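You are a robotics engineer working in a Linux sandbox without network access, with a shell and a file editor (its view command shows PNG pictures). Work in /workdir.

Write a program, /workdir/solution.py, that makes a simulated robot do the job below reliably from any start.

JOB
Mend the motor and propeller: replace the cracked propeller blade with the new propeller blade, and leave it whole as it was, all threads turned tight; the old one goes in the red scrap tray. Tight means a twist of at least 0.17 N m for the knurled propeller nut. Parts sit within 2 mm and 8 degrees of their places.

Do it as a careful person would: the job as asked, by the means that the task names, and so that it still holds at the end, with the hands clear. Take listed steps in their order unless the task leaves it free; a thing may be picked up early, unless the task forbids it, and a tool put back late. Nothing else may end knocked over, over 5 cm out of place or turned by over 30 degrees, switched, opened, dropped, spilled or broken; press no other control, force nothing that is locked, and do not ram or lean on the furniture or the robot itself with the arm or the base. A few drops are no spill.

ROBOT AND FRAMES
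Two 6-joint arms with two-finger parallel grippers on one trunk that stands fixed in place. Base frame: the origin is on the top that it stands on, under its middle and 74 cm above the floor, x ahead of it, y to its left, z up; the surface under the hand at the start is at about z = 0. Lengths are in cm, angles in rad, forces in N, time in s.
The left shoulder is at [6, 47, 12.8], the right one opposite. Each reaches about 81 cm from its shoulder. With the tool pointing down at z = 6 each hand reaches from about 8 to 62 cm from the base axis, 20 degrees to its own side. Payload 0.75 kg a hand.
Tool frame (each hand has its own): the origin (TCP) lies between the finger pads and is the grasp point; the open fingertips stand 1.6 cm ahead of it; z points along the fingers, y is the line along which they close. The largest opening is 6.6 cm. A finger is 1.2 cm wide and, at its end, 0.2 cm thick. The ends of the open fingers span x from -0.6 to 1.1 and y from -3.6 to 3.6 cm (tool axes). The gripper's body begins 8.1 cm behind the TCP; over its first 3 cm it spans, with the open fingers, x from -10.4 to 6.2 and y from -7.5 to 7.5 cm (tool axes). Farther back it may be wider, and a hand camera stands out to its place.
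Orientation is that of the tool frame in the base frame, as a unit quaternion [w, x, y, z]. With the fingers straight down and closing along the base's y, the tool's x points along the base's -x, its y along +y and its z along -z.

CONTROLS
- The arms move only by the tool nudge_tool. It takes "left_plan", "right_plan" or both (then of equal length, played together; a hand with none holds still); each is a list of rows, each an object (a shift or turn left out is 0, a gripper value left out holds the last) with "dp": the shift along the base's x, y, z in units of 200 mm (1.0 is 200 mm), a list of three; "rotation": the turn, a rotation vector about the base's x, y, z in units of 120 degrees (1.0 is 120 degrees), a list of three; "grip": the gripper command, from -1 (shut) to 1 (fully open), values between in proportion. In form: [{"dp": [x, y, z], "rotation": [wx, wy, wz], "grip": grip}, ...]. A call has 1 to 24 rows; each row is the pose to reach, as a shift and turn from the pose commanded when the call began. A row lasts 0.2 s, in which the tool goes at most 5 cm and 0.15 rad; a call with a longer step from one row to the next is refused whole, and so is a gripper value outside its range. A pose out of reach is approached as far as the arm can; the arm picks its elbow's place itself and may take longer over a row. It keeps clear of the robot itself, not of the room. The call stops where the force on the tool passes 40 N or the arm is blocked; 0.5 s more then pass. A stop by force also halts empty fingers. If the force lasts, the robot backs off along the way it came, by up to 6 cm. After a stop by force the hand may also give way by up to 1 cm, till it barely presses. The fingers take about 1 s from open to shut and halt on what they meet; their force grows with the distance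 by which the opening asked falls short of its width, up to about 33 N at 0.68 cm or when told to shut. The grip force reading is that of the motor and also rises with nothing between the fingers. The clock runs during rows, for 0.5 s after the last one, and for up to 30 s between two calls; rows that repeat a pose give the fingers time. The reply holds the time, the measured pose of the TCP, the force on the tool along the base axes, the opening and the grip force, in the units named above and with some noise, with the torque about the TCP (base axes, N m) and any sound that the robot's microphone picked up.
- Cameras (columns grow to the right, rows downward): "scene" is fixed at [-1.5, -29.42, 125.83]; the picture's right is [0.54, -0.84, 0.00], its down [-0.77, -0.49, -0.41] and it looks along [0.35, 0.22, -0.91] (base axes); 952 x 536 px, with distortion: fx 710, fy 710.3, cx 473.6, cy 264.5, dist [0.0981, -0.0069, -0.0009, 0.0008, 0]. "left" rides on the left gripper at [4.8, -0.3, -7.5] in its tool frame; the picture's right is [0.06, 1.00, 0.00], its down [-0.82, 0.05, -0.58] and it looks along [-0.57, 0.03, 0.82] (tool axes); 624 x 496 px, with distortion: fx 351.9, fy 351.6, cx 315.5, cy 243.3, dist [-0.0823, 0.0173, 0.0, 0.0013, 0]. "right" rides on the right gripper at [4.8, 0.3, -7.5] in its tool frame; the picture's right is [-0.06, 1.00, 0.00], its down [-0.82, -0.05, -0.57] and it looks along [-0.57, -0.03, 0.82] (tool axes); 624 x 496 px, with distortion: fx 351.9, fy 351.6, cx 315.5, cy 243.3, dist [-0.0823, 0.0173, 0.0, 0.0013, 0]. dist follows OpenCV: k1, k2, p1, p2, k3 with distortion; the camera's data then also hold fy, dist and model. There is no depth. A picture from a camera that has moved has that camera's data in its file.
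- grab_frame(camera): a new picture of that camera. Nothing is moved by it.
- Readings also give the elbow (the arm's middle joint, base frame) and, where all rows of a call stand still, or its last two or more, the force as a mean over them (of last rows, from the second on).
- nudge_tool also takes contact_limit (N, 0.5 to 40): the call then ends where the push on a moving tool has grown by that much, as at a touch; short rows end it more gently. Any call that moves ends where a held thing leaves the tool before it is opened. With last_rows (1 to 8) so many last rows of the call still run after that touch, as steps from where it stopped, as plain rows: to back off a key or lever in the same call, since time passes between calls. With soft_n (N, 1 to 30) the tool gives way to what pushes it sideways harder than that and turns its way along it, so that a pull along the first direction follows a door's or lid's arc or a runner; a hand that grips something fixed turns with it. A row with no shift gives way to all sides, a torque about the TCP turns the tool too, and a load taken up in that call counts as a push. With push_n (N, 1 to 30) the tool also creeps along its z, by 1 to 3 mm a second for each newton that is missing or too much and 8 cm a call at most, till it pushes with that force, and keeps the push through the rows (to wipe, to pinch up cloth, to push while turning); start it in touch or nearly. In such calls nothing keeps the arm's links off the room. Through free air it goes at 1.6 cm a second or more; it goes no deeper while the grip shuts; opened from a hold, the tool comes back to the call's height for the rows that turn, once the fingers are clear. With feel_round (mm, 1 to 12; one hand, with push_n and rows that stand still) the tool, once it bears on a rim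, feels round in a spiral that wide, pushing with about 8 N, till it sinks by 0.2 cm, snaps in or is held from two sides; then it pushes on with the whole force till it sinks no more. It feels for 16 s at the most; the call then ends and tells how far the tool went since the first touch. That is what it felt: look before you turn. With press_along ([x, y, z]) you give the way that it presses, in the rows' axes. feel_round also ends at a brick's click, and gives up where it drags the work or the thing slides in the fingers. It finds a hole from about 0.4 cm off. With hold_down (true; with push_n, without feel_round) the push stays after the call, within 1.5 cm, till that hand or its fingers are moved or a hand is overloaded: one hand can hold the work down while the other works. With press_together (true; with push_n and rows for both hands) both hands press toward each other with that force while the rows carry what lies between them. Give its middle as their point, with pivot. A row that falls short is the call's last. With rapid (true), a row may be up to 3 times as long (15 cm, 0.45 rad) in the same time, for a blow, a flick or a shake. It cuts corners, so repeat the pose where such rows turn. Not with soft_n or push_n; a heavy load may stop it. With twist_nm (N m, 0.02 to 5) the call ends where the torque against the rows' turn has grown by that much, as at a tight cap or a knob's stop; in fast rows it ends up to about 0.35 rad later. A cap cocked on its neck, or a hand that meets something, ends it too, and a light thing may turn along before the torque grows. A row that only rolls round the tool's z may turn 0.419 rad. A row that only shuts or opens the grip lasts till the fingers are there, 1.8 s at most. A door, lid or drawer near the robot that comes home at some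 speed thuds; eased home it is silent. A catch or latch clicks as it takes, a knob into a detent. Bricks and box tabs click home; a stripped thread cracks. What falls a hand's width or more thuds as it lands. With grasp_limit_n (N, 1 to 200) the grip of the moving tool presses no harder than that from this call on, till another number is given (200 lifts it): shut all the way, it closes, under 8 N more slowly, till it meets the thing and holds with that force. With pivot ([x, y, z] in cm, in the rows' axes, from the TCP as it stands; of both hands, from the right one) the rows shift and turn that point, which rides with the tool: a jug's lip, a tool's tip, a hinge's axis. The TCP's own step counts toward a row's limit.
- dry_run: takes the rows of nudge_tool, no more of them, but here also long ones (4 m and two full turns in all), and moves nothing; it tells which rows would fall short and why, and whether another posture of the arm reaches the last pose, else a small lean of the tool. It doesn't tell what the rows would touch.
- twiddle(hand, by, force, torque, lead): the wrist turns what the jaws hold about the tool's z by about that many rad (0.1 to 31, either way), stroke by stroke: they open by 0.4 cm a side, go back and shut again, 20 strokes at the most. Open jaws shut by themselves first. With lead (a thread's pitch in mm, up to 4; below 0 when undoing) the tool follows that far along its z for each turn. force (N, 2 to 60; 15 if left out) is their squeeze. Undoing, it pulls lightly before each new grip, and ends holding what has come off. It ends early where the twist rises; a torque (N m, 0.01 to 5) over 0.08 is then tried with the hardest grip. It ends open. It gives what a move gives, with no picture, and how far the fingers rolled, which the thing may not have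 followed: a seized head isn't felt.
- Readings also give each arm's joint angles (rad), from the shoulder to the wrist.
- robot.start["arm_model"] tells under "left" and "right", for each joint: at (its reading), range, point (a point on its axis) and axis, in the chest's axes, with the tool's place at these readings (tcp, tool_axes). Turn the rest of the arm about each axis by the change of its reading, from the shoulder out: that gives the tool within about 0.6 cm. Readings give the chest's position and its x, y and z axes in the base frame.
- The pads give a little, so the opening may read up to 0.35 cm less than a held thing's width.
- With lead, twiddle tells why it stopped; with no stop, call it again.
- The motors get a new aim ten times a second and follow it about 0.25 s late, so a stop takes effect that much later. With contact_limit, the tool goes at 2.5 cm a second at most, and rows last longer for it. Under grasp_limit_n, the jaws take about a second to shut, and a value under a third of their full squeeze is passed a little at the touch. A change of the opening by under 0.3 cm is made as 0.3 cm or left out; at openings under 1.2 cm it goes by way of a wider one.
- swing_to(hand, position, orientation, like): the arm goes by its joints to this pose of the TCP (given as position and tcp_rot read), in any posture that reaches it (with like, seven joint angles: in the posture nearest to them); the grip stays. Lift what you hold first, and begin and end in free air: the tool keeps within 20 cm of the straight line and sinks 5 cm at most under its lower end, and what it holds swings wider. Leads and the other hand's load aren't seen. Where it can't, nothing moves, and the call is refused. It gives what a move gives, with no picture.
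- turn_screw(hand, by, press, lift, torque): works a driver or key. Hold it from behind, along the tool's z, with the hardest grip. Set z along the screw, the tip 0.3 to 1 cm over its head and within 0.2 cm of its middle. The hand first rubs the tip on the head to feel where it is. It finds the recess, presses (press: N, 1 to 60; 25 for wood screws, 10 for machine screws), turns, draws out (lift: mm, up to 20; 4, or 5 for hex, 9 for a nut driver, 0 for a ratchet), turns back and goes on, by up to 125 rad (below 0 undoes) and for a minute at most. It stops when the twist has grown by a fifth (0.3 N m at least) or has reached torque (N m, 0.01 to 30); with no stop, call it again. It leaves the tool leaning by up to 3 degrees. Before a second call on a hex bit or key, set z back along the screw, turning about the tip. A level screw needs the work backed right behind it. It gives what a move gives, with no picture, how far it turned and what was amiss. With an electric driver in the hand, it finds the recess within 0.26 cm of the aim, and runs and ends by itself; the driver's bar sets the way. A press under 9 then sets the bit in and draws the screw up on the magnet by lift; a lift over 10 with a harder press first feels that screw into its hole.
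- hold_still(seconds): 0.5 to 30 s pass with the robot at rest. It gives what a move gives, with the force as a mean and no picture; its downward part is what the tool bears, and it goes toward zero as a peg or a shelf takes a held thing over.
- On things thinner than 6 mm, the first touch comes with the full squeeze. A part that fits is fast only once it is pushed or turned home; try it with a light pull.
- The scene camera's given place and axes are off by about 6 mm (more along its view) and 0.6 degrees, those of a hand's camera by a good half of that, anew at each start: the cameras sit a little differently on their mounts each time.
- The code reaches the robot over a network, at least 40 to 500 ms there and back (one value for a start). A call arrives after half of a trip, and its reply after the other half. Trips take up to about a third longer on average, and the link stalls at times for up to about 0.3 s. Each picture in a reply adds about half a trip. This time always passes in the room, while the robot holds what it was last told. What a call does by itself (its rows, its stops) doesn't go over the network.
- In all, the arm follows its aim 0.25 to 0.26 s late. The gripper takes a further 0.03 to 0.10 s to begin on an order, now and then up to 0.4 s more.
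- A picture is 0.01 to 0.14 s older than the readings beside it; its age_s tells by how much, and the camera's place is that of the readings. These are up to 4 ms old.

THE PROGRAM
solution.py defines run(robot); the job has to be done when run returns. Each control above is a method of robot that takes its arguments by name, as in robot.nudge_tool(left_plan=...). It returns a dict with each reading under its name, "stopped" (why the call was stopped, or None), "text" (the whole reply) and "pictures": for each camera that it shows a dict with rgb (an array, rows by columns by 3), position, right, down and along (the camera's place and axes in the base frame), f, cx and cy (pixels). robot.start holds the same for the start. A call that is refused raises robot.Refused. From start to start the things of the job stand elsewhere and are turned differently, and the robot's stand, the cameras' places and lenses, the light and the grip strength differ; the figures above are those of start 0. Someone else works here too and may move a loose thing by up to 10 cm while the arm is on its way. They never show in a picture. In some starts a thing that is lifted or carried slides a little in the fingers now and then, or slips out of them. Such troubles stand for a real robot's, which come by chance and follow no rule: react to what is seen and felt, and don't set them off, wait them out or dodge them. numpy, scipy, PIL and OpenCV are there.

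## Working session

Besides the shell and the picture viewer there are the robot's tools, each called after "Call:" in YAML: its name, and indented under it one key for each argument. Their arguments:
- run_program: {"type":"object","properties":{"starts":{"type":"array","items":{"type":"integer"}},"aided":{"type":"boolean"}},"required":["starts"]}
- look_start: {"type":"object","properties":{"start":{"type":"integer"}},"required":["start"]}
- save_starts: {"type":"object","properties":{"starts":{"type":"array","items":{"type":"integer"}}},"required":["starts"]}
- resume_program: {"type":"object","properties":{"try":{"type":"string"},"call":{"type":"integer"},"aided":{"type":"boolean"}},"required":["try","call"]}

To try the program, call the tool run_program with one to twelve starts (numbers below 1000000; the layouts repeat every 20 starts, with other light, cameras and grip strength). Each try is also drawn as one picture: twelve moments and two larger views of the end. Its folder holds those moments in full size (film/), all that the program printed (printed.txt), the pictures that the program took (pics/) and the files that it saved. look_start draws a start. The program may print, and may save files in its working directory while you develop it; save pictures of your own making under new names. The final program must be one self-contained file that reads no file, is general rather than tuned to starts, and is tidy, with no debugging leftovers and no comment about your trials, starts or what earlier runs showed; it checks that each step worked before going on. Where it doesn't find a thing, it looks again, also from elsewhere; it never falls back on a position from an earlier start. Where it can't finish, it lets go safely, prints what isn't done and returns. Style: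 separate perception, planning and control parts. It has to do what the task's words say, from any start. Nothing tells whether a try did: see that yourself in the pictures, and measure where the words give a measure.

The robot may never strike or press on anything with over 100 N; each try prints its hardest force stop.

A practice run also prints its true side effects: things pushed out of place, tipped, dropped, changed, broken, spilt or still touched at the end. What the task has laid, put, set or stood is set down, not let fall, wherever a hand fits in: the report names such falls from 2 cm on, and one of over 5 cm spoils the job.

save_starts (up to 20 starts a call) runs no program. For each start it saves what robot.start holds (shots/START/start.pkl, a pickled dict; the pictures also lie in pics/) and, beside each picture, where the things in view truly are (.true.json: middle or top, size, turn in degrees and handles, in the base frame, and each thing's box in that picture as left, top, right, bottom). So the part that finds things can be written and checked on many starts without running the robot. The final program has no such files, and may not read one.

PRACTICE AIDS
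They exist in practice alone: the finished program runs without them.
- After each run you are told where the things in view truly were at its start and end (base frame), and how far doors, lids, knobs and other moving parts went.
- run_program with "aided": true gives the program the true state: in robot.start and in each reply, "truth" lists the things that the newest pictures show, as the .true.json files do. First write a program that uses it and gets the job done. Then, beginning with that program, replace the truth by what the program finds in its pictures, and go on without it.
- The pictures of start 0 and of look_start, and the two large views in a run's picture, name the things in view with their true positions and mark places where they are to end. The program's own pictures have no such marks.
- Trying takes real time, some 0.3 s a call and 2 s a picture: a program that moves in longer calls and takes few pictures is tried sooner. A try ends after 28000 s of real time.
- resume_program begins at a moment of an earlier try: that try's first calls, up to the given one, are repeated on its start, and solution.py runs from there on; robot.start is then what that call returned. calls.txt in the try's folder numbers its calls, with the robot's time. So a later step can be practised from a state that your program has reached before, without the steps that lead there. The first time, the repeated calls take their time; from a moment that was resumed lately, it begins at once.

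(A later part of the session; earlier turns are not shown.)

Call:
run_program:
  starts: [0,1,4,5,6]
  aided: true

```text
start 0: the program ran to its end; ended at 786 s after 642 calls; force stops 0; side effects: none; picture: runs/045_start0/film.png
truly, at the start (base frame, cm): black cross mount middle [33.0, -1.5, 4.8], turned -90.0 degrees; red motor bell middle [33.0, -1.5, 8.8], turned -90.0 degrees; silver drive collar middle [33.0, -1.5, 8.2], turned -90.0 degrees; grey propeller hub middle [33.0, -1.5, 9.2], turned 180.0 degrees; propeller blade middle [41.5, 16.4, 1.5], turned -90.0 degrees; propeller blade middle [36.1, -6.8, 9.3], turned -60.0 degrees; propeller blade middle [36.1, 3.8, 9.3], turned 60.0 degrees; blue hub plate middle [33.0, -1.5, 10.1], turned -90.0 degrees; white spinner back plate middle [33.0, -1.5, 10.9], turned -90.0 degrees; orange spinner middle [33.0, -1.5, 13.3], turned -90.0 degrees; cracked propeller blade middle [26.9, -1.5, 9.3], turned -180.0 degrees; red scrap tray top [45.5, -20.5, 1.6], turned 90.0 degrees; motor stand middle [33.0, -1.5, 3.0], turned -90.0 degrees; red scrap tray middle [45.5, -20.5, 2.3], turned -90.0 degrees; motor building board middle [37.0, -1.5, 0.6], turned -90.0 degrees; blue club t-shirt middle [30.0, -48.2, 5.3], its own corners (two of the hem, then the upper outer ends) [[42.1, -46.1, 5.5], [41.7, -52.6, 5.0], [33.0, -55.3, 5.1], [33.5, -41.0, 5.3]], the middle of its top edge [42.6, -48.2, 4.9], 27% lying open
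truly, at the end (base frame, cm): black cross mount middle [33.0, -1.3, 4.8], turned -90.0 degrees; copper wound stator middle [33.0, -1.3, 5.6], turned -92.0 degrees; red motor bell middle [33.0, -1.3, 8.8], turned -94.0 degrees; silver drive collar middle [33.0, -1.3, 8.2], turned -94.0 degrees; grey propeller hub middle [33.0, -1.3, 9.2], turned 175.0 degrees; propeller blade middle [26.8, -0.8, 9.3], turned 175.0 degrees; propeller blade middle [30.9, 6.2, 1.5], turned -5.0 degrees; propeller blade middle [28.2, -3.2, 3.2], turned 137.0 degrees; blue hub plate middle [33.0, -1.3, 10.1], turned -100.0 degrees; white spinner back plate middle [32.9, -1.2, 10.9], turned -96.0 degrees; knurled propeller nut middle [33.0, -1.3, 12.5], turned 105.0 degrees; orange spinner middle [33.0, -1.3, 13.3], turned 29.0 degrees; cracked propeller blade middle [44.6, -21.0, 1.9], turned 96.0 degrees; red scrap tray top [45.5, -20.3, 1.6], turned 90.0 degrees; red scrap tray middle [45.5, -20.3, 2.3], turned -90.0 degrees; blue club t-shirt middle [30.0, -48.2, 5.3], its own corners (two of the hem, then the upper outer ends) [[42.1, -46.1, 5.5], [41.7, -52.6, 5.0], [33.0, -55.3, 5.1], [33.5, -41.0, 5.3]], the middle of its top edge [42.6, -48.2, 4.9], 27% lying open
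 2.2 9.2]
   461 on Pose(p=array([ 0.04, -0.01, 11.57]), R=array([[ 1., -0.,  0.],
       [-0.,  1.,  0.],
       [-0., -0.,  1.]]))
   T  | or bell [0.1 0.2 8.8] y28 t0 | rey hub [0.1 0.2 9.2] y-62 t0 | blade [ 3.1 -5.2  9.3] y-61 t2 | blade [-2.1  7.6  1.5] y-4 t5 | blade [-5.9  0.2  5.2] y177 t49 | d blade [ 11.6 -19.5   1.9] y96 t5

[17] hold the bell #461 t556 p51
 g4.12 #477 t579 l p [-0.55  1.02  6.47] tilt [ 27.3 -48.9] F [ 4.1 -6.3 17.4] M [-0.08 -0.05  0.03] w 4.12 33.0

[18] screw on the nut #477 t579 p55
 g2.34   491 held [-0.08  0.    1.61] [-0.11 -0.03  1.61] [149.3  -0.3   0.2] [0.62 0.31] shaft True [ 0.03  0.14 13.  ]
   508 foot [-0.1   0.1  -0.41] [ 3.4  8.2 13. ]
   510 stroke 5.19 [-0.1   0.3  14.09] 0.01
 g2.33   517 stroke 10.36 [-0.17  0.07 14.39] 0.02
 g2.33   525 stroke 15.54 [-0.14  0.23 14.12] 0.06
 g2.33   536 stroke 20.73 [-0.19  0.24 14.01] 0.02
 g2.34   547 stroke 25.92 [-0.15  0.19 13.95] 0.04
 g2.35   555 stroke 31.09 [-0.14  0.25 13.9 ] 0.05
 g2.38   562 stroke 36.28 [-0.14  0.17 13.62] 0.03
 g2.38  STOP 568 stopped in row 6 (right hand): the torque grew by the amount asked; the commanded pose is now the measured one
   569 twist -1.06 0.18
   570 twist -0.96 0.22
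   571 twist -0.86 0.19
   572 twist -0.76 0.21
   573 twist -0.66 0.3
   574 twist -0.56 0.33
   574 stroke 38.38 [-0.17  0.11 13.8 ] 0.33
   T  | or bell [-0.1  0.4  8.8] y26 t0 | led nut [-0.1  0.3 12.6] y-135 t0

[19] let go of the bell #577 t706 p60

[20] turn the propeller back #586 t724 p60
 g4.84
[21] put on the spinner #597 t740 p61
 g4.67   623 foot 0.01 [ 0.11  0.22 10.98] [-3.8 -5.1  9.8]
   T  | k plate [ 0.   0.4 10.9] y-96 t2 | spinner [ 0.1  0.5 13.4] y29 t2
  TEXT 629 heard: snap
   629 foot 0.02 [ 0.08  0.22 10.84] [ 3.5  5.7 25. ]
   T  | k plate [ 0.1  0.4 10.9] y-96 t2 | spinner [ 0.1  0.5 13.3] y29 t2
   631 foot 0.03 [ 0.06  0.19 10.85] [-2.4 -5.3 20.2]
   T  | k plate [ 0.   0.4 10.9] y-96 t1 | spinner [ 0.1  0.4 13.3] y29 t1
   634 foot 0.04 [-0.02  0.07 10.82] [-3.4 -5.6 20. ]
   T  | k plate [ 0.   0.3 10.9] y-96 t0 | spinner [ 0.   0.3 13.3] y29 t0
   637 foot 0.05 [-0.03  0.07 10.83] [-1.8 -3.1 26.9]
   T  | k plate [ 0.   0.3 10.9] y-96 t0 | spinner [ 0.   0.3 13.3] y29 t0
   T  | or bell [0.  0.2 8.8] y-94 t0 | rey hub [0.  0.2 9.2] y175 t0 | blade [-6.2  0.7  9.3] y175 t1 | blade [-2.1  7.7  1.5] y-5 t5 | blade [-4.8 -1.7  3.2] y137 t14 | d blade [ 11.6 -19.5   1.9] y96 t5

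[22] take the hands away #641 t783 p69
END #642 t786 p69

start 1: the program ran to its end; ended at 512 s after 307 calls; force stops 0; side effects: none; picture: runs/045_start1/film.png
truly, at the start (base frame, cm): black cross mount middle [33.0, -6.5, 4.8], turned -90.0 degrees; red motor bell middle [33.0, -6.5, 8.8], turned -90.0 degrees; silver drive collar middle [33.0, -6.5, 8.2], turned -90.0 degrees; grey propeller hub middle [33.0, -6.5, 9.2], turned -180.0 degrees; propeller blade middle [41.5, 11.4, 1.5], turned -90.0 degrees; propeller blade middle [36.1, -11.8, 9.3], turned -60.0 degrees; propeller blade middle [36.1, -1.2, 9.3], turned 60.0 degrees; white spinner back plate middle [33.0, -6.5, 10.9], turned -90.0 degrees; orange spinner middle [33.0, -6.5, 13.3], turned -90.0 degrees; cracked propeller blade middle [26.9, -6.5, 9.3], turned 180.0 degrees; red scrap tray top [35.6, -18.9, 1.6], turned -173.0 degrees; red scrap tray middle [35.6, -18.9, 2.3], turned 7.0 degrees; motor stand middle [33.0, -6.5, 3.0], turned -90.0 degrees; motor building board middle [37.0, -6.5, 0.6], turned -90.0 degrees; blue club t-shirt middle [30.1, -53.2, 5.3], its own corners (two of the hem, then the upper outer ends) [[42.1, -51.1, 5.5], [41.7, -57.6, 5.0], [33.0, -60.2, 5.1], [33.5, -46.0, 5.3]], the middle of its top edge [42.6, -53.2, 4.9], 27% lying open; motor leaflet middle [67.8, -8.3, 13.3], turned -90.0 degrees
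truly, at the end (base frame, cm): black cross mount middle [33.0, -6.4, 4.8], turned -90.0 degrees; red motor bell middle [33.0, -6.4, 8.8], turned 28.0 degrees; grey propeller hub middle [33.0, -6.4, 9.2], turned -84.0 degrees; propeller blade middle [21.6, -11.8, 1.5], turned -90.0 degrees; propeller blade middle [37.2, -4.7, 5.9], turned 2.0 degrees; propeller blade middle [27.5, -3.7, 3.1], turned -146.0 degrees; blue hub plate middle [31.6, -27.7, 1.6], turned 27.0 degrees; white spinner back plate middle [37.9, -30.5, 1.7], turned 27.0 degrees; brass washer middle [31.3, -32.2, 1.5], turned 27.0 degrees; knurled propeller nut middle [22.5, -23.0, 1.8], turned 102.0 degrees; orange spinner middle [23.9, -30.6, 3.7], turned 26.0 degrees; cracked propeller blade middle [34.6, -19.0, 1.9], turned 6.0 degrees; red scrap tray top [35.6, -18.8, 1.6], turned -174.0 degrees; motor stand middle [33.0, -6.4, 3.0], turned -90.0 degrees; motor building board middle [37.0, -6.4, 0.6], turned -90.0 degrees; red scrap tray middle [35.6, -18.8, 2.3], turned 6.0 degrees

[0] find the motor #0 t0 p0

[1] find the cracked blade and the tray #6 t4 p4

[2] turn the cracked blade away from the left hand #10 t14 p6
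 g4.92
[3] hold the bell #22 t36 p8
 g4.12 #36 t61 l p [-0.51  0.98  6.69] tilt [ 24.6 -50.4] F [ 2.  -3.4 17.2] M [-0.43 -0.19  0.05] w 4.12 32.3

[4] take off the spinner #36 t61 p12
 g4.88  TEXT 41 heard: pop

[5] take off the nut #55 t91 p14
 g2.38 g2.36 g2.34 g2.32 g2.34 g2.34 g2.36pull 0.9 0.03 -13.8;  g2.36pull 0.9 0.61 -2.5; pull 1.3 1.08 -2.9; 
[6] take off the washer #127 t226 p16
 g1.66
[7] take off the back plate #147 t258 p18
 g4.88
[8] take off the hub plate #171 t294 p20
 g4.28
[9] hold the hub down #198 t334 p22
 g0.68 #212 t352 l p [-0.43  0.86 11.22] tilt [ 24.1 -49.7] F [ 2.9 -5.2 13. ] M [-0.2  -0.06 -0.03] w 0.68 32.7
   212 [ 0.15 -0.32  9.95]

[10] scrap the cracked blade #212 t352 p25
 g1.24   224 lift [-0.02  0.07  9.77] [-65.5   0.1   0.1] 9.76 [-3.6 -4.9  2.3] 1.24
   T  | rey hub [-0.1  0.2  9.2] y-66 t0 | blade [3.4 5.2 9.4] y55 t0 | blade [-6.2  0.6  9.3] y176 t0 | d blade [ 2.7 -5.3  9.4] y-63 t1
   228 lift [-0.02  0.09  9.77] [-65.9  -1.1   0.1] 10.25 [-3.2 -2.3 -1.8] 1.24
   T  | rey hub [-0.1  0.2  9.2] y-66 t0 | blade [3.5 5.1 9.4] y55 t1 | blade [-6.2  0.7  9.3] y175 t1 | d blade [ 2.5 -5.4 10. ] y-64 t3
   232 lift [0.   0.07 9.8 ] [-65.1  -0.8  -0.2] 10.94 [ 0.2 -0.1 -0.9] 1.24
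   T  | rey hub [-0.1  0.2  9.2] y-66 t0 | blade [3.4 5.2 9.3] y55 t1 | blade [-6.2  0.6  9.3] y177 t1 | d blade [ 2.7 -5.4 10.7] y-64 t3
   T  | or bell [-0.1  0.2  8.8] y27 t1 | rey hub [-0.1  0.2  9.2] y-65 t1 | blade [3.4 5.2 9.3] y55 t1 | blade [-6.2  0.6  9.3] y177 t1 | d blade [  1.6 -12.5   1.9] y6 t5

[11] let go of the hub #246 t400 p31

[12] bring the new blade within reach #257 t422 p31
 g1.02
[13] fit the new blade #285 t474 p35
FAILED 307 Unfinished('the fingers cannot get hold of the new blade') drive:1571|fit_blade:1387|pick:1113

start 4: the program ran to its end; ended at 432 s after 292 calls; force stops 0; side effects: none; picture: runs/045_start4/film.png
truly, at the start (base frame, cm): black cross mount middle [33.0, -1.5, 4.8], turned -90.0 degrees; red motor bell middle [33.0, -1.5, 8.8], turned -90.0 degrees; silver drive collar middle [33.0, -1.5, 8.2], turned -90.0 degrees; grey propeller hub middle [33.0, -1.5, 9.2], turned 180.0 degrees; propeller blade middle [41.5, 16.4, 1.5], turned -90.0 degrees; propeller blade middle [36.1, -6.8, 9.3], turned -60.0 degrees; propeller blade middle [36.1, 3.8, 9.3], turned 60.0 degrees; blue hub plate middle [33.0, -1.5, 10.1], turned -90.0 degrees; white spinner back plate middle [33.0, -1.5, 10.9], turned -90.0 degrees; orange spinner middle [33.0, -1.5, 13.3], turned -90.0 degrees; cracked propeller blade middle [26.9, -1.5, 9.3], turned 180.0 degrees; red scrap tray top [35.5, -15.7, 1.6], turned 18.0 degrees; motor stand middle [33.0, -1.5, 3.0], turned -90.0 degrees; red scrap tray middle [35.5, -15.7, 2.3], turned -162.0 degrees; motor building board middle [37.0, -1.5, 0.6], turned -90.0 degrees; motor leaflet middle [66.0, -5.2, 13.3], turned -90.0 degrees
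truly, at the end (base frame, cm): black cross mount middle [33.0, -1.4, 4.8], turned -90.0 degrees; red motor bell middle [33.0, -1.4, 8.8], turned 30.0 degrees; silver drive collar middle [33.0, -1.4, 8.2], turned 27.0 degrees; grey propeller hub middle [33.0, -1.4, 9.2], turned -61.0 degrees; propeller blade middle [49.8, 12.6, 1.5], turned -170.0 degrees; propeller blade middle [36.0, 3.9, 9.0], turned 62.0 degrees; propeller blade middle [26.9, -1.4, 9.1], turned 180.0 degrees; blue hub plate middle [23.6, -10.9, 1.6], turned 28.0 degrees; white spinner back plate middle [37.9, -25.7, 1.7], turned 29.0 degrees; brass washer middle [31.3, -27.1, 1.5], turned 30.0 degrees; knurled propeller nut middle [22.7, -18.0, 1.8], turned 97.0 degrees; orange spinner middle [23.8, -25.8, 3.7], turned 27.0 degrees; cracked propeller blade middle [34.7, -16.3, 1.9], turned 11.0 degrees; red scrap tray top [35.5, -15.7, 1.6], turned 18.0 degrees; motor building board middle [37.0, -1.5, 0.6], turned -90.0 degrees; motor leaflet middle [66.0, -5.2, 13.3], turned -90.0 degrees

[0] find the motor #0 t0 p0

[1] find the cracked blade and the tray #6 t2 p4

[2] turn the cracked blade away from the left hand #10 t11 p6
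 g4.91
[3] hold the bell #25 t33 p8
 g4.12 #39 t55 l p [-0.44  1.07  6.54] tilt [ 25.1 -50.1] F [ 1.  -3.6 17.6] M [-0.17 -0.05  0.06] w 4.12 32.1

[4] take off the spinner #39 t55 p12
 g4.9  TEXT 44 heard: pop

[5] take off the nut #55 t78 p14
 g2.38 g2.35 g2.33 g2.31 g2.34 g2.34 g2.34pull 0.9 0.04 -15.7;  g2.37pull 0.9 1.09 -3.6; 
[6] take off the washer #129 t198 p16
 g1.68
[7] take off the back plate #151 t228 p18
 g4.88
[8] take off the hub plate #171 t254 p20
 g4.28
[9] hold the hub down #192 t282 p22
 g0.68 #208 t298 l p [-0.48  0.9  11.33] tilt [ 24.9 -49.4] F [ 1.5 -3.  14.7] M [-0.01  0.05  0.02] w 0.68 32.9
   208 [ 0.11 -0.27 10.07]

[10] scrap the cracked blade #208 t298 p25
 g1.23   218 lift [ 0.08 -0.01  9.78] [-63.8  -0.2   0. ] 9.78 [-5.5 -5.8 -0.1] 1.22
   T  | rey hub [0.1 0.1 9.2] y-63 t2 | blade [3.5 5.1 9.6] y55 t2 | blade [-6.1  0.3  9.4] y178 t2 | d blade [ 2.9 -5.4  9.2] y-62 t3
   222 lift [0.04 0.05 9.88] [-62.9  -0.8   0.5] 10.48 [-5.8 -5.5 -4.6] 1.12
   T  | rey hub [0.  0.1 9.3] y-63 t3 | blade [3.3 5.2 9.5] y57 t3 | blade [-6.1  0.4  9.1] y177 t4 | d blade [ 2.8 -5.4  9.9] y-62 t12
   226 lift [0.1  0.01 9.74] [-63.3  -0.3  -0.3] 11.05 [1.8 1.8 0.2] 1.1
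   T  | rey hub [0.  0.1 9.2] y-62 t0 | blade [3.3 5.3 9.2] y58 t3 | blade [-6.1  0.5  9.1] y176 t4 | d blade [ 3.1 -5.4 10.5] y-63 t13
   T  | or bell [0.  0.1 8.8] y29 t0 | rey hub [0.  0.1 9.2] y-62 t0 | blade [3.4 5.2 9.2] y56 t3 | blade [-6.1  0.5  9.2] y176 t3 | d blade [  1.7 -14.8   1.9] y11 t5

[11] let go of the hub #238 t333 p31

[12] bring the new blade within reach #248 t350 p31
 g1.65FAILED 292 Unfinished('the fingers cannot get hold of the new blade') drive:1571|bring_blade:1380|pick:1113

start 5: the program ran to its end; ended at 1153 s after 743 calls; force stops 0; side effects: none; picture: runs/045_start5/film.png
truly, at the start (base frame, cm): black cross mount middle [33.0, -1.5, 4.8], turned -90.0 degrees; red motor bell middle [33.0, -1.5, 8.8], turned -90.0 degrees; silver drive collar middle [33.0, -1.5, 8.2], turned -90.0 degrees; grey propeller hub middle [33.0, -1.5, 9.2], turned -180.0 degrees; propeller blade middle [41.5, 16.4, 1.5], turned -90.0 degrees; propeller blade middle [36.1, -6.8, 9.3], turned -60.0 degrees; propeller blade middle [36.1, 3.8, 9.3], turned 60.0 degrees; blue hub plate middle [33.0, -1.5, 10.1], turned -90.0 degrees; white spinner back plate middle [33.0, -1.5, 10.9], turned -90.0 degrees; orange spinner middle [33.0, -1.5, 13.3], turned -90.0 degrees; cracked propeller blade middle [26.9, -1.5, 9.3], turned 180.0 degrees; red scrap tray top [45.8, -6.3, 1.6], turned -91.0 degrees; motor stand middle [33.0, -1.5, 3.0], turned -90.0 degrees; motor building board middle [37.0, -1.5, 0.6], turned -90.0 degrees; red scrap tray middle [45.8, -6.3, 2.3], turned 89.0 degrees; motor leaflet middle [66.2, -0.1, 13.3], turned -90.0 degrees
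truly, at the end (base frame, cm): black cross mount middle [33.0, -1.4, 4.8], turned -90.0 degrees; copper wound stator middle [33.0, -1.4, 5.6], turned -91.0 degrees; motor bearing middle [33.1, -1.4, 7.1], turned -79.0 degrees; red motor bell middle [32.8, 12.1, 3.5], turned -50.0 degrees; silver drive collar middle [32.4, 11.6, 3.5], turned -52.0 degrees; grey propeller hub middle [33.1, 12.4, 3.5], turned 138.0 degrees; propeller blade middle [28.7, 16.6, 4.2], turned 138.0 degrees; propeller blade middle [36.0, 9.7, 8.2], turned -46.0 degrees; propeller blade middle [13.0, -6.5, 0.3], turned -148.0 degrees; blue hub plate middle [33.7, 13.1, 3.6], turned -52.0 degrees; white spinner back plate middle [34.3, 13.7, 3.6], turned -52.0 degrees; knurled propeller nut middle [35.4, 14.8, 3.7], turned 139.0 degrees; orange spinner middle [23.6, -7.8, 3.0], turned -95.0 degrees; cracked propeller blade middle [46.0, -5.5, 1.9], turned 83.0 degrees; red scrap tray top [46.1, -6.2, 1.6], turned -91.0 degrees; motor stand middle [33.0, -1.4, 3.0], turned -90.0 degrees
0.,  1.]]))
   T  | or bell [0.  0.1 8.8] y30 t0 | rey hub [0.  0.1 9.2] y-70 t0 | blade [ 2.2 -5.6  9.3] y-68 t2 | blade [4.  4.7 9.3] y48 t2 | blade [-5.1  2.1  3.2] y-146 t11 | d blade [13.  -4.   1.9] y83 t5

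[17] hold the bell #558 t847 p57
 g4.07 #573 t876 l p [-0.44  1.06  6.51] tilt [ 19.9 -52.3] F [ 1.2 -3.3 16.7] M [-0.37 -0.14  0.01] w 4.07 32.3

[18] screw on the nut #573 t876 p61
 g2.36   588 held [ 0.1  -0.    1.69] [ 0.07 -0.03  1.65] [148.9  -0.   -0.2] [0.49 0.34] shaft True [-0.09  0.16 13.  ]
   596 foot [-0.02  0.02  0.28] [0.9 1.3 3. ]
   602 held [ 0.07 -0.03  1.65] [ 0.13 -0.02  1.57] [149.5   0.9   0. ] [0.59 0.38] shaft True [-0.13  0.18 13.  ]
   614 foot [-0.06 -0.12 -0.11] [ -5.5 -10.6  -3. ]
   616 stroke 5.19 [-0.18  0.01 14.32] -0.01
 g2.32   629 stroke 10.37 [-0.18  0.28 14.58] 0.02
 g2.32   636 stroke 15.56 [-0.2   0.21 14.29] 0.02
 g2.32   644 stroke 20.74 [-0.2   0.22 14.18] 0.01
 g2.36   650 stroke 25.93 [-0.2   0.23 13.97] 0.03
 g2.36   658 stroke 31.12 [-0.17  0.13 13.91] 0.04
 g2.36   667 stroke 36.3 [-0.22  0.16 13.66] 0.03
 g2.39   673 stroke 41.48 [-0.2   0.21 13.7 ] 0.04
 g2.39  STOP 682 stopped in row 5 (right hand): the torque grew by the amount asked; the commanded pose is now the measured one
   683 twist -1.4 0.1
   684 twist -1.31 0.24
   685 twist -1.21 0.3
   686 twist -1.12 0.33
   686 stroke 43.02 [-0.28  0.23 13.61] 0.33
   T  | or bell [-0.1  0.1  8.8] y31 t0 | led nut [-0.1  0.1 12.5] y-42 t0

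[19] let go of the bell #689 t1066 p67

[20] turn the propeller back #698 t1084 p67
 g0.0
[21] put on the spinner #707 t1101 p68
 g4.67   732 foot 0.01 [-0.12  0.19 10.72] [2.  2.2 3.5]
   T  | k plate [ 1.3 15.2  3.6] y-52 t87 | spinner [-0.2  0.3 13.3] y29 t1
   735 foot 0.02 [-0.19  0.12 10.17] [-0.1 -1.   0.9]
   T  | k plate [ 1.3 15.2  3.6] y-52 t87 | spinner [-0.2  0.3 12.7] y29 t2
   736 foot 0.03 [-0.18  0.15 10.17] [-0.1 -1.   0.9]
   T  | k plate [ 1.3 15.2  3.6] y-52 t87 | spinner [-0.2  0.3 12.7] y29 t2
   737 foot 0.04 [-0.19  0.15 10.15] [-0.1 -1.   0.9]
   T  | k plate [ 1.3 15.2  3.6] y-52 t87 | spinner [-0.2  0.3 12.7] y29 t2
   738 foot 0.05 [-0.2   0.14 10.13] [-0.1 -1.   0.9]
   T  | k plate [ 1.3 15.2  3.6] y-52 t87 | spinner [-0.2  0.3 12.6] y29 t2
   T  | or bell [-0.2 13.6  3.5] y-50 t87 | rey hub [ 0.1 13.9  3.5] y138 t87 | blade [ 3.  11.2  8.2] y-46 t87 | blade [-20.   -5.    0.3] y-148 t175 | d blade [13.  -4.   1.9] y83 t5

[22] take the hands away #742 t1149 p76
END #743 t1153 p76

start 6: the program ran to its end; ended at 818 s after 661 calls; force stops 0; side effects: none; picture: runs/045_start6/film.png
truly, at the start (base frame, cm): black cross mount middle [33.0, -1.5, 4.8], turned -90.0 degrees; red motor bell middle [33.0, -1.5, 8.8], turned -90.0 degrees; silver drive collar middle [33.0, -1.5, 8.2], turned -90.0 degrees; grey propeller hub middle [33.0, -1.5, 9.2], turned 180.0 degrees; propeller blade middle [41.5, 16.4, 1.5], turned -90.0 degrees; propeller blade middle [36.1, -6.8, 9.3], turned -60.0 degrees; propeller blade middle [36.1, 3.8, 9.3], turned 60.0 degrees; blue hub plate middle [33.0, -1.5, 10.1], turned -90.0 degrees; white spinner back plate middle [33.0, -1.5, 10.9], turned -90.0 degrees; orange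 spinner middle [33.0, -1.5, 13.3], turned -90.0 degrees; cracked propeller blade middle [26.9, -1.5, 9.3], turned -180.0 degrees; red scrap tray top [45.5, -20.5, 1.6], turned 90.0 degrees; motor stand middle [33.0, -1.5, 3.0], turned -90.0 degrees; red scrap tray middle [45.5, -20.5, 2.3], turned -90.0 degrees; motor building board middle [37.0, -1.5, 0.6], turned -90.0 degrees; blue club t-shirt middle [30.0, -48.2, 5.3], its own corners (two of the hem, then the upper outer ends) [[42.1, -46.1, 5.5], [41.7, -52.6, 5.0], [33.0, -55.3, 5.1], [33.5, -41.0, 5.3]], the middle of its top edge [42.6, -48.2, 4.9], 27% lying open
truly, at the end (base frame, cm): black cross mount middle [32.9, -1.3, 4.8], turned -90.0 degrees; copper wound stator middle [32.9, -1.4, 5.6], turned -82.0 degrees; red motor bell middle [30.3, 4.9, 4.9], turned 53.0 degrees; silver drive collar middle [30.4, 5.5, 4.7], turned 55.0 degrees; grey propeller hub middle [30.2, 4.5, 5.2], turned -16.0 degrees; propeller blade middle [36.0, 2.7, 4.3], turned -16.0 degrees; propeller blade middle [28.6, 7.4, 10.3], turned 118.0 degrees; propeller blade middle [25.4, -3.1, 2.6], turned 153.0 degrees; blue hub plate middle [30.1, 3.7, 5.6], turned 72.0 degrees; white spinner back plate middle [30.0, 3.0, 5.9], turned 61.0 degrees; knurled propeller nut middle [29.7, 1.6, 6.6], turned -86.0 degrees; orange spinner middle [32.4, -1.0, 7.4], turned 8.0 degrees; cracked propeller blade middle [44.8, -20.9, 1.9], turned 94.0 degrees; red scrap tray top [45.8, -20.2, 1.6], turned 90.0 degrees; red scrap tray middle [45.8, -20.2, 2.3], turned -90.0 degrees; blue club t-shirt middle [30.0, -48.2, 5.3], its own corners (two of the hem, then the upper outer ends) [[42.1, -46.1, 5.5], [41.7, -52.6, 5.0], [33.0, -55.3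, 5.1], [33.5, -41.0, 5.3]], the middle of its top edge [42.6, -48.2, 4.9], 27% lying open
.35] [-6.2 -9.   3.3]
   478 on Pose(p=array([ 0.01,  0.03, 11.48]), R=array([[ 1., -0.,  0.],
       [-0.,  1.,  0.],
       [-0., -0.,  1.]]))
   T  | or bell [-0.1  0.2  8.8] y29 t0 | rey hub [-0.1  0.2  9.2] y-60 t0 | blade [ 2.9 -5.1  9.3] y-61 t2 | blade [2.8 5.6 9.3] y62 t2 | blade [-7.5 -1.7  2.6] y153 t161 | d blade [ 11.8 -19.4   1.9] y94 t5

[17] hold the bell #478 t580 p52
 g4.11 #493 t602 l p [-0.65  0.96  6.52] tilt [ 27.9 -48.6] F [ 3.9 -5.7 17.1] M [-0.26 -0.22  0.02] w 4.11 33.1

[18] screw on the nut #493 t602 p56
 g2.33   508 held [ 0.01 -0.    1.73] [ 0.02 -0.05  1.68] [149.3   0.    0.2] [0.42 0.55] shaft True [-0.15  0.14 13.  ]
   528 foot [-0.06  0.03 -0.34] [-3.4 -5.8  5.4]
   530 stroke 5.19 [-0.16  0.21 14.18] 0.01
 g2.31   544 stroke 10.38 [-0.21  0.15 14.41] 0.0
 g2.35   551 stroke 15.56 [-0.14  0.15 14.33] 0.03
 g2.35   557 stroke 20.76 [-0.21  0.1  14.1 ] 0.03
 g2.36   567 stroke 25.95 [-0.22  0.15 13.91] 0.02
 g2.36   576 stroke 31.14 [-0.21  0.15 13.85] 0.03
 g2.38   582 stroke 36.32 [-0.25  0.14 13.8 ] 0.01
 g2.38  STOP 588 stopped in row 6 (right hand): the torque grew by the amount asked; the commanded pose is now the measured one
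   589 twist -0.96 0.15
   590 twist -0.86 0.16
   591 twist -0.76 0.23
   592 twist -0.67 0.24
   593 twist -0.58 0.29
   594 twist -0.47 0.38
   594 stroke 38.38 [-0.27  0.2  13.57] 0.38
   T  | or bell [-0.3  0.3  8.8] y28 t0 | led nut [-0.3  0.3 12.5] y-132 t0

[19] let go of the bell #597 t736 p61

[20] turn the propeller back #606 t754 p61
 g0.0
[21] put on the spinner #622 t775 p62
 g4.54   652 foot 0.01 [-0.24  0.05 10.29] [-4.8 -8.1 -1.4]
   T  | k plate [-3.   4.5  5.9] y61 t63 | spinner [-0.4  0.3 12.8] y17 t3
   653 foot 0.02 [-0.24  0.06 10.27] [-4.8 -8.1 -1.4]
   T  | k plate [-3.   4.5  5.9] y61 t63 | spinner [-0.4  0.3 12.8] y17 t3
   654 foot 0.03 [-0.24  0.06 10.27] [-4.8 -8.1 -1.4]
   T  | k plate [-3.   4.5  5.9] y61 t63 | spinner [-0.4  0.3 12.8] y17 t3
   655 foot 0.04 [-0.25  0.06 10.27] [-4.8 -8.1 -1.4]
   T  | k plate [-3.   4.5  5.9] y61 t63 | spinner [-0.4  0.3 12.8] y17 t3
   656 foot 0.05 [-0.24  0.07 10.26] [-4.8 -8.1 -1.4]
   T  | k plate [-3.   4.5  5.9] y61 t63 | spinner [-0.4  0.3 12.8] y17 t3
   T  | or bell [-2.7  6.4  4.9] y53 t63 | rey hub [-2.8  6.   5.2] y-16 t63 | blade [3.  4.2 4.3] y-16 t63 | blade [-4.4  8.9 10.3] y118 t63 | blade [-7.6 -1.6  2.6] y153 t162 | d blade [ 11.8 -19.4   1.9] y94 t5

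[22] take the hands away #660 t814 p70
END #661 t818 p70
```

```bash
cd /workdir; for s in 0 5 6; do echo == $s; sed -n '/^\[10\]/,/^\[17\]/p' runs/045_start$s/printed.txt | grep -v '^ *\[-\?0\.,' | cut -c1-230; done
```

```text
== 0
[10] scrap the cracked blade #233 t297 p25
 g1.29   245 lift [0.08 0.05 9.75] [-61.   -1.2   0.3] 9.76 [-5.4 -7.2 -0.2] 1.27
   T  | rey hub [0.  0.2 9.2] y-61 t0 | blade [3.2 5.5 9.3] y60 t1 | blade [-6.1  0.4  9.3] y178 t1 | d blade [ 3.  -5.1  9.4] y-61 t1
   248 lift [-0.01  0.04  9.77] [-62.2  -0.3   1.3] 10.32 [-2.5 -3.3 -2.9] 1.27
   T  | rey hub [0.  0.2 9.2] y-63 t1 | blade [3.2 5.4 9.4] y58 t1 | blade [-6.1  0.7  9.3] y175 t1 | d blade [ 2.9 -5.1 10. ] y-61 t1
   251 lift [ 0.02 -0.01  9.74] [-63.9   0.2   1.1] 11.05 [-2.6 -3.4 -1.8] 1.27
   T  | rey hub [0.  0.2 9.2] y-63 t0 | blade [3.3 5.4 9.3] y58 t1 | blade [-6.1  0.7  9.3] y175 t1 | d blade [ 3.1 -5.1 10.7] y-61 t1
   T  | or bell [0.  0.3 8.8] y28 t0 | rey hub [0.  0.2 9.2] y-63 t0 | blade [3.3 5.4 9.3] y58 t1 | blade [-6.1  0.8  9.3] y175 t1 | d blade [ 11.6 -19.5   1.9] y96 t5

[11] let go of the hub #266 t334 p31

[12] bring the new blade within reach #276 t353 p31
 g1.02
[13] fit the new blade #304 t394 p35
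 g1.03 g0.0   T  | or bell [0.  0.2 8.8] y29 t0 | rey hub [0.  0.2 9.2] y-61 t0 | blade [ 3.  -5.1  9.1] y-61 t4 | blade [-2.1  7.6  1.5] y-4 t5 | blade [-4.6  0.3  5.8] y180 t58 | d blade [ 11.6 -19.5   1.9] y96 t5

[14] put on the hub plate #349 t443 p39
 g4.28   366 held [0.28 0.   1.75] [ 0.26 -0.01  1.73] [ 0.3  0.6 -1. ] [0.94 0.71] shaft True [ 0.07  0.05 13.  ]
   375 foot [-0.08 -0.09 -0.61] [-3.8 -6.1 -1.2]
   388 seat [ 0.1  -0.11 10.26] [-0.3 -1.5  6.5]
   391 on Pose(p=array([ 0.15, -0.07,  9.89]), R=array([[ 1., -0.,  0.],

[15] put on the back plate #391 t485 p43
 g4.88   403 held [0.4  0.   1.66] [ 0.39 -0.01  1.65] [0.3 0.4 1.2] [0.99 1.  ] shaft True [ 0.14 -0.01 13.  ]
   412 foot [-0.08 -0.12 -0.88] [-5.4 -8.5 -2.9]
   421 seat [ 0.05 -0.08 10.63] [1.  0.2 6.4]
   424 on Pose(p=array([ 0.03, -0.12, 10.53]), R=array([[ 1., -0., -0.],
       [ 0.,  0.,  1.]]))

[16] put on the washer #424 t518 p47
 g1.68   436 held [0.3  0.   1.64] [ 0.24 -0.01  1.71] [ 0.5 -1.  -0.1] [0.84 0.32] shaft True [ 0.05 -0.1  13.  ]
   452 foot [ 0.01  0.04 -0.81] [-5.8 -8.  -2.2]
   458 seat [ 0.1   0.01 11.38] [3.  2.2 9.2]
   461 on Pose(p=array([ 0.04, -0.01, 11.57]), R=array([[ 1., -0.,  0.],
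   T  | or bell [0.1 0.2 8.8] y28 t0 | rey hub [0.1 0.2 9.2] y-62 t0 | blade [ 3.1 -5.2  9.3] y-61 t2 | blade [-2.1  7.6  1.5] y-4 t5 | blade [-5.9  0.2  5.2] y177 t49 | d blade [ 11.6 -19.5   1.9] y96 t5

[17] hold the bell #461 t556 p51
== 5
[10] scrap the cracked blade #219 t363 p25
 g1.25   232 lift [-0.05 -0.08  9.77] [-61.6  -1.9  -1.5] 9.85 [1.2 1.6 0.4] 1.25
   T  | rey hub [-0.1 -0.1  9.2] y-62 t0 | blade [3.  5.2 9.4] y60 t0 | blade [-6.2  0.2  9.4] y178 t0 | d blade [ 3.  -5.4  9.4] y-60 t2
   236 lift [-0.04 -0.1   9.78] [-61.5  -1.3   0. ] 10.29 [ 0.2  0.6 -1.1] 1.22
   T  | rey hub [-0.1 -0.1  9.2] y-62 t0 | blade [3.  5.2 9.4] y60 t0 | blade [-6.2  0.2  9.4] y178 t0 | d blade [ 3.  -5.4  9.9] y-60 t2
   239 lift [-0.04 -0.1   9.85] [-61.8  -1.9   1.3] 11.1 [-2.8 -3.7 -2.6] 1.22
   T  | rey hub [ 0.  -0.1  9.2] y-62 t0 | blade [3.  5.2 9.4] y60 t0 | blade [-6.2  0.2  9.4] y178 t0 | d blade [ 3.  -5.4 10.7] y-60 t3
   T  | or bell [-0.1  0.   8.8] y30 t0 | rey hub [ 0.  -0.1  9.2] y-62 t0 | blade [3.  5.2 9.4] y60 t0 | blade [-6.2  0.2  9.4] y178 t0 | d blade [13.  -4.   1.9] y83 t5

[11] let go of the hub #255 t416 p31

[12] bring the new blade within reach #266 t439 p31
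 g1.03
[13] fit the new blade #293 t488 p35
 g1.03 g0.0   T  | or bell [0.  0.1 8.8] y30 t0 | rey hub [0.  0.1 9.2] y-70 t0 | blade [ 2.2 -5.6  9.1] y-69 t4 | blade [4.1 4.6 9. ] y47 t6 | blade [-5.1  2.1  3.2] y-145 t11 | d blade [13.  -4.   1.9] y83 t5

[14] put on the hub plate #351 t572 p39
 g4.26   365 held [0.33 0.   1.7 ] [0.38 0.   1.66] [ 0.1 -0.5  0.2] [0.93 0.89] shaft True [ 0.    0.04 13.  ]
   375 foot [ 0.07 -0.02  0.62] [1.2 0.7 2.6]
   379 held [0.38 0.   1.66] [0.38 0.   1.66] [ 0.3 -0.1  0.3] [0.9  0.93] shaft True [ 0.    0.04 13.  ]
   387 foot [0.05 0.04 0.6 ] [-0.9 -2.1  1.9]
   394 held [0.38 0.   1.66] [0.38 0.   1.65] [ 0.2 -0.1  0.1] [0.93 0.89] shaft True [ 0.01  0.04 13.  ]
   405 foot [0.07 0.08 0.59] [2.1 1.  2.7]
   411 held [0.38 0.   1.65] [0.38 0.   1.65] [0.3 0.3 0.1] [0.92 0.89] shaft True [-0.    0.05 13.  ]
   420 foot [0.04 0.05 0.67] [0.2 0.4 2.6]
   426 held [0.38 0.   1.65] [0.38 0.   1.65] [0.3 0.2 0.3] [0.87 0.89] shaft True [ 0.01  0.04 13.  ]
   443 foot [-0.   -0.   -0.44] [1.4 2.1 2.4]
   443 seat [ 0.    0.04 12.56] [1.4 2.1 2.4]
   446 on Pose(p=array([0.03, 0.03, 9.87]), R=array([[ 1.,  0., -0.],
       [ 0.,  1.,  0.],
       [ 0., -0.,  1.]]))

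[15] put on the back plate #446 t697 p47
 g4.86   459 held [ 0.34 -0.    1.66] [ 0.21 -0.    1.6 ] [-0.3 -0.5  2. ] [0.99 1.  ] shaft True [ 0.01  0.03 13.  ]
   470 foot [-0.06 -0.11  0.18] [-1.5 -2.   1.4]
   475 held [ 0.21 -0.    1.6 ] [ 0.22 -0.    1.6 ] [ 0.2 -0.4  0.3] [0.99 1.  ] shaft True [ 0.01  0.04 13.  ]
   488 foot [ 0.07 -0.06 -0.51] [2.2 3.3 1.9]
   500 seat [ 0.13  0.01 10.5 ] [2.1 1.6 7.3]
   503 on Pose(p=array([-0.01, -0.03, 10.55]), R=array([[ 1., -0., -0.],
       [ 0.,  0.,  1.]]))

[16] put on the washer #503 t774 p52
 g1.67   517 held [ 0.24 -0.    1.82] [ 0.2  -0.01  1.77] [-0.1 -0.   0.1] [0.83 0.21] shaft True [-0.    0.03 13.  ]
   527 foot [ 0.04  0.01 -0.18] [-2.8 -2.9  0.5]
   534 held [ 0.2  -0.01  1.77] [ 0.2  -0.01  1.77] [ 0.1  0.1 -0.1] [0.83 0.36] shaft True [ 0.    0.03 13.  ]
   555 foot [ 0.02 -0.   -0.45] [1.  1.1 4.8]
   555 seat [ 0.02  0.03 12.55] [1.  1.1 4.8]
   558 on Pose(p=array([ 0.  ,  0.03, 11.48]), R=array([[ 1., -0.,  0.],
       [ 0.,  1.,  0.],
   T  | or bell [0.  0.1 8.8] y30 t0 | rey hub [0.  0.1 9.2] y-70 t0 | blade [ 2.2 -5.6  9.3] y-68 t2 | blade [4.  4.7 9.3] y48 t2 | blade [-5.1  2.1  3.2] y-146 t11 | d blade [13.  -4.   1.9] y83 t5

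[17] hold the bell #558 t847 p57
== 6
[10] scrap the cracked blade #219 t287 p25
 g1.28   233 lift [-0.16  0.12  9.74] [-64.8  -0.5   0.5] 9.81 [-5.2 -4.4 -2.1] 1.28
   T  | rey hub [-0.2  0.2  9.2] y-65 t1 | blade [3.2 5.3 9.4] y56 t1 | blade [-6.4  0.8  9.3] y175 t1 | d blade [ 2.4 -5.3  9.5] y-64 t2
   237 lift [-0.09  0.11  9.73] [-63.5  -1.1  -0.2] 10.15 [-4.5 -2.9 -3.6] 1.28
   T  | rey hub [-0.2  0.2  9.2] y-64 t1 | blade [3.2 5.4 9.3] y57 t1 | blade [-6.3  0.7  9.3] y176 t2 | d blade [ 2.5 -5.3  9.8] y-64 t2
   241 lift [-0.11  0.14  9.86] [-64.2  -1.4   1.7] 11.15 [1.4 1.7 1.5] 1.26
   T  | rey hub [-0.2  0.3  9.2] y-64 t2 | blade [3.2 5.4 9.3] y57 t2 | blade [-6.3  0.7  9.3] y176 t2 | d blade [ 2.6 -5.3 10.8] y-64 t3
   T  | or bell [-0.2  0.3  8.8] y29 t2 | rey hub [-0.2  0.3  9.2] y-64 t2 | blade [3.2 5.4 9.3] y57 t2 | blade [-6.3  0.7  9.3] y176 t2 | d blade [ 11.8 -19.4   1.9] y94 t5

[11] let go of the hub #255 t327 p31

[12] bring the new blade within reach #266 t346 p31
 g1.04
[13] fit the new blade #293 t386 p35
 g1.02 g0.0   T  | or bell [-0.1  0.2  8.8] y29 t0 | rey hub [-0.1  0.3  9.2] y-60 t0 | blade [ 2.9 -5.   9.1] y-60 t4 | blade [3.  5.6 9.1] y60 t5 | blade [-4.8  0.3  5.8] y178 t58 | d blade [ 11.8 -19.4   1.9] y94 t5

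[14] put on the hub plate #342 t441 p39
 g4.25   356 held [ 0.26 -0.    1.79] [0.33 0.   1.73] [ 0.  -0.4  0.4] [0.93 0.71] shaft True [-0.01  0.1  13.  ]
   367 foot [-0.02  0.03 -0.55] [-6.1 -9.5 -2.4]
   378 seat [ 0.17 -0.03 10.3 ] [-3.  -8.   3.4]
   381 on Pose(p=array([ 0.06, -0.06,  9.84]), R=array([[ 1., -0.,  0.],

[15] put on the back plate #381 t481 p43
 g4.85   399 held [0.3 0.  1.7] [0.38 0.01 1.67] [0.1 0.6 1.2] [0.99 1.  ] shaft True [ 0.07  0.05 13.  ]
   415 foot [0.04 0.03 0.79] [0.8 1.7 3.3]
   418 held [0.38 0.01 1.67] [0.38 0.01 1.67] [ 0.  -0.1  0.8] [0.99 1.  ] shaft True [ 0.07  0.05 13.  ]
   429 foot [-0.05 -0.06 -0.83] [-4.5 -6.3 -1.4]
   438 seat [ 0.04  0.09 10.58] [-1.1 -1.7  6.9]
   441 on Pose(p=array([-0.03, -0.03, 10.55]), R=array([[ 1.  , -0.  , -0.01],
       [-0.  ,  1.  , -0.01],
       [ 0.01,  0.01,  1.  ]]))

[16] put on the washer #441 t542 p48
 g1.67   455 held [ 0.33 -0.    1.75] [ 0.13 -0.01  1.77] [-0.1 -0.2 -0.5] [0.84 0.21] shaft True [ 0.01  0.01 13.  ]
   469 foot [ 0.03 -0.   -0.57] [ 0.1 -1.1  1.5]
   475 seat [ 0.11  0.06 11.35] [-6.2 -9.   3.3]
   478 on Pose(p=array([ 0.01,  0.03, 11.48]), R=array([[ 1., -0.,  0.],
   T  | or bell [-0.1  0.2  8.8] y29 t0 | rey hub [-0.1  0.2  9.2] y-60 t0 | blade [ 2.9 -5.1  9.3] y-61 t2 | blade [2.8 5.6 9.3] y62 t2 | blade [-7.5 -1.7  2.6] y153 t161 | d blade [ 11.8 -19.4   1.9] y94 t5

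[17] hold the bell #478 t580 p52
```

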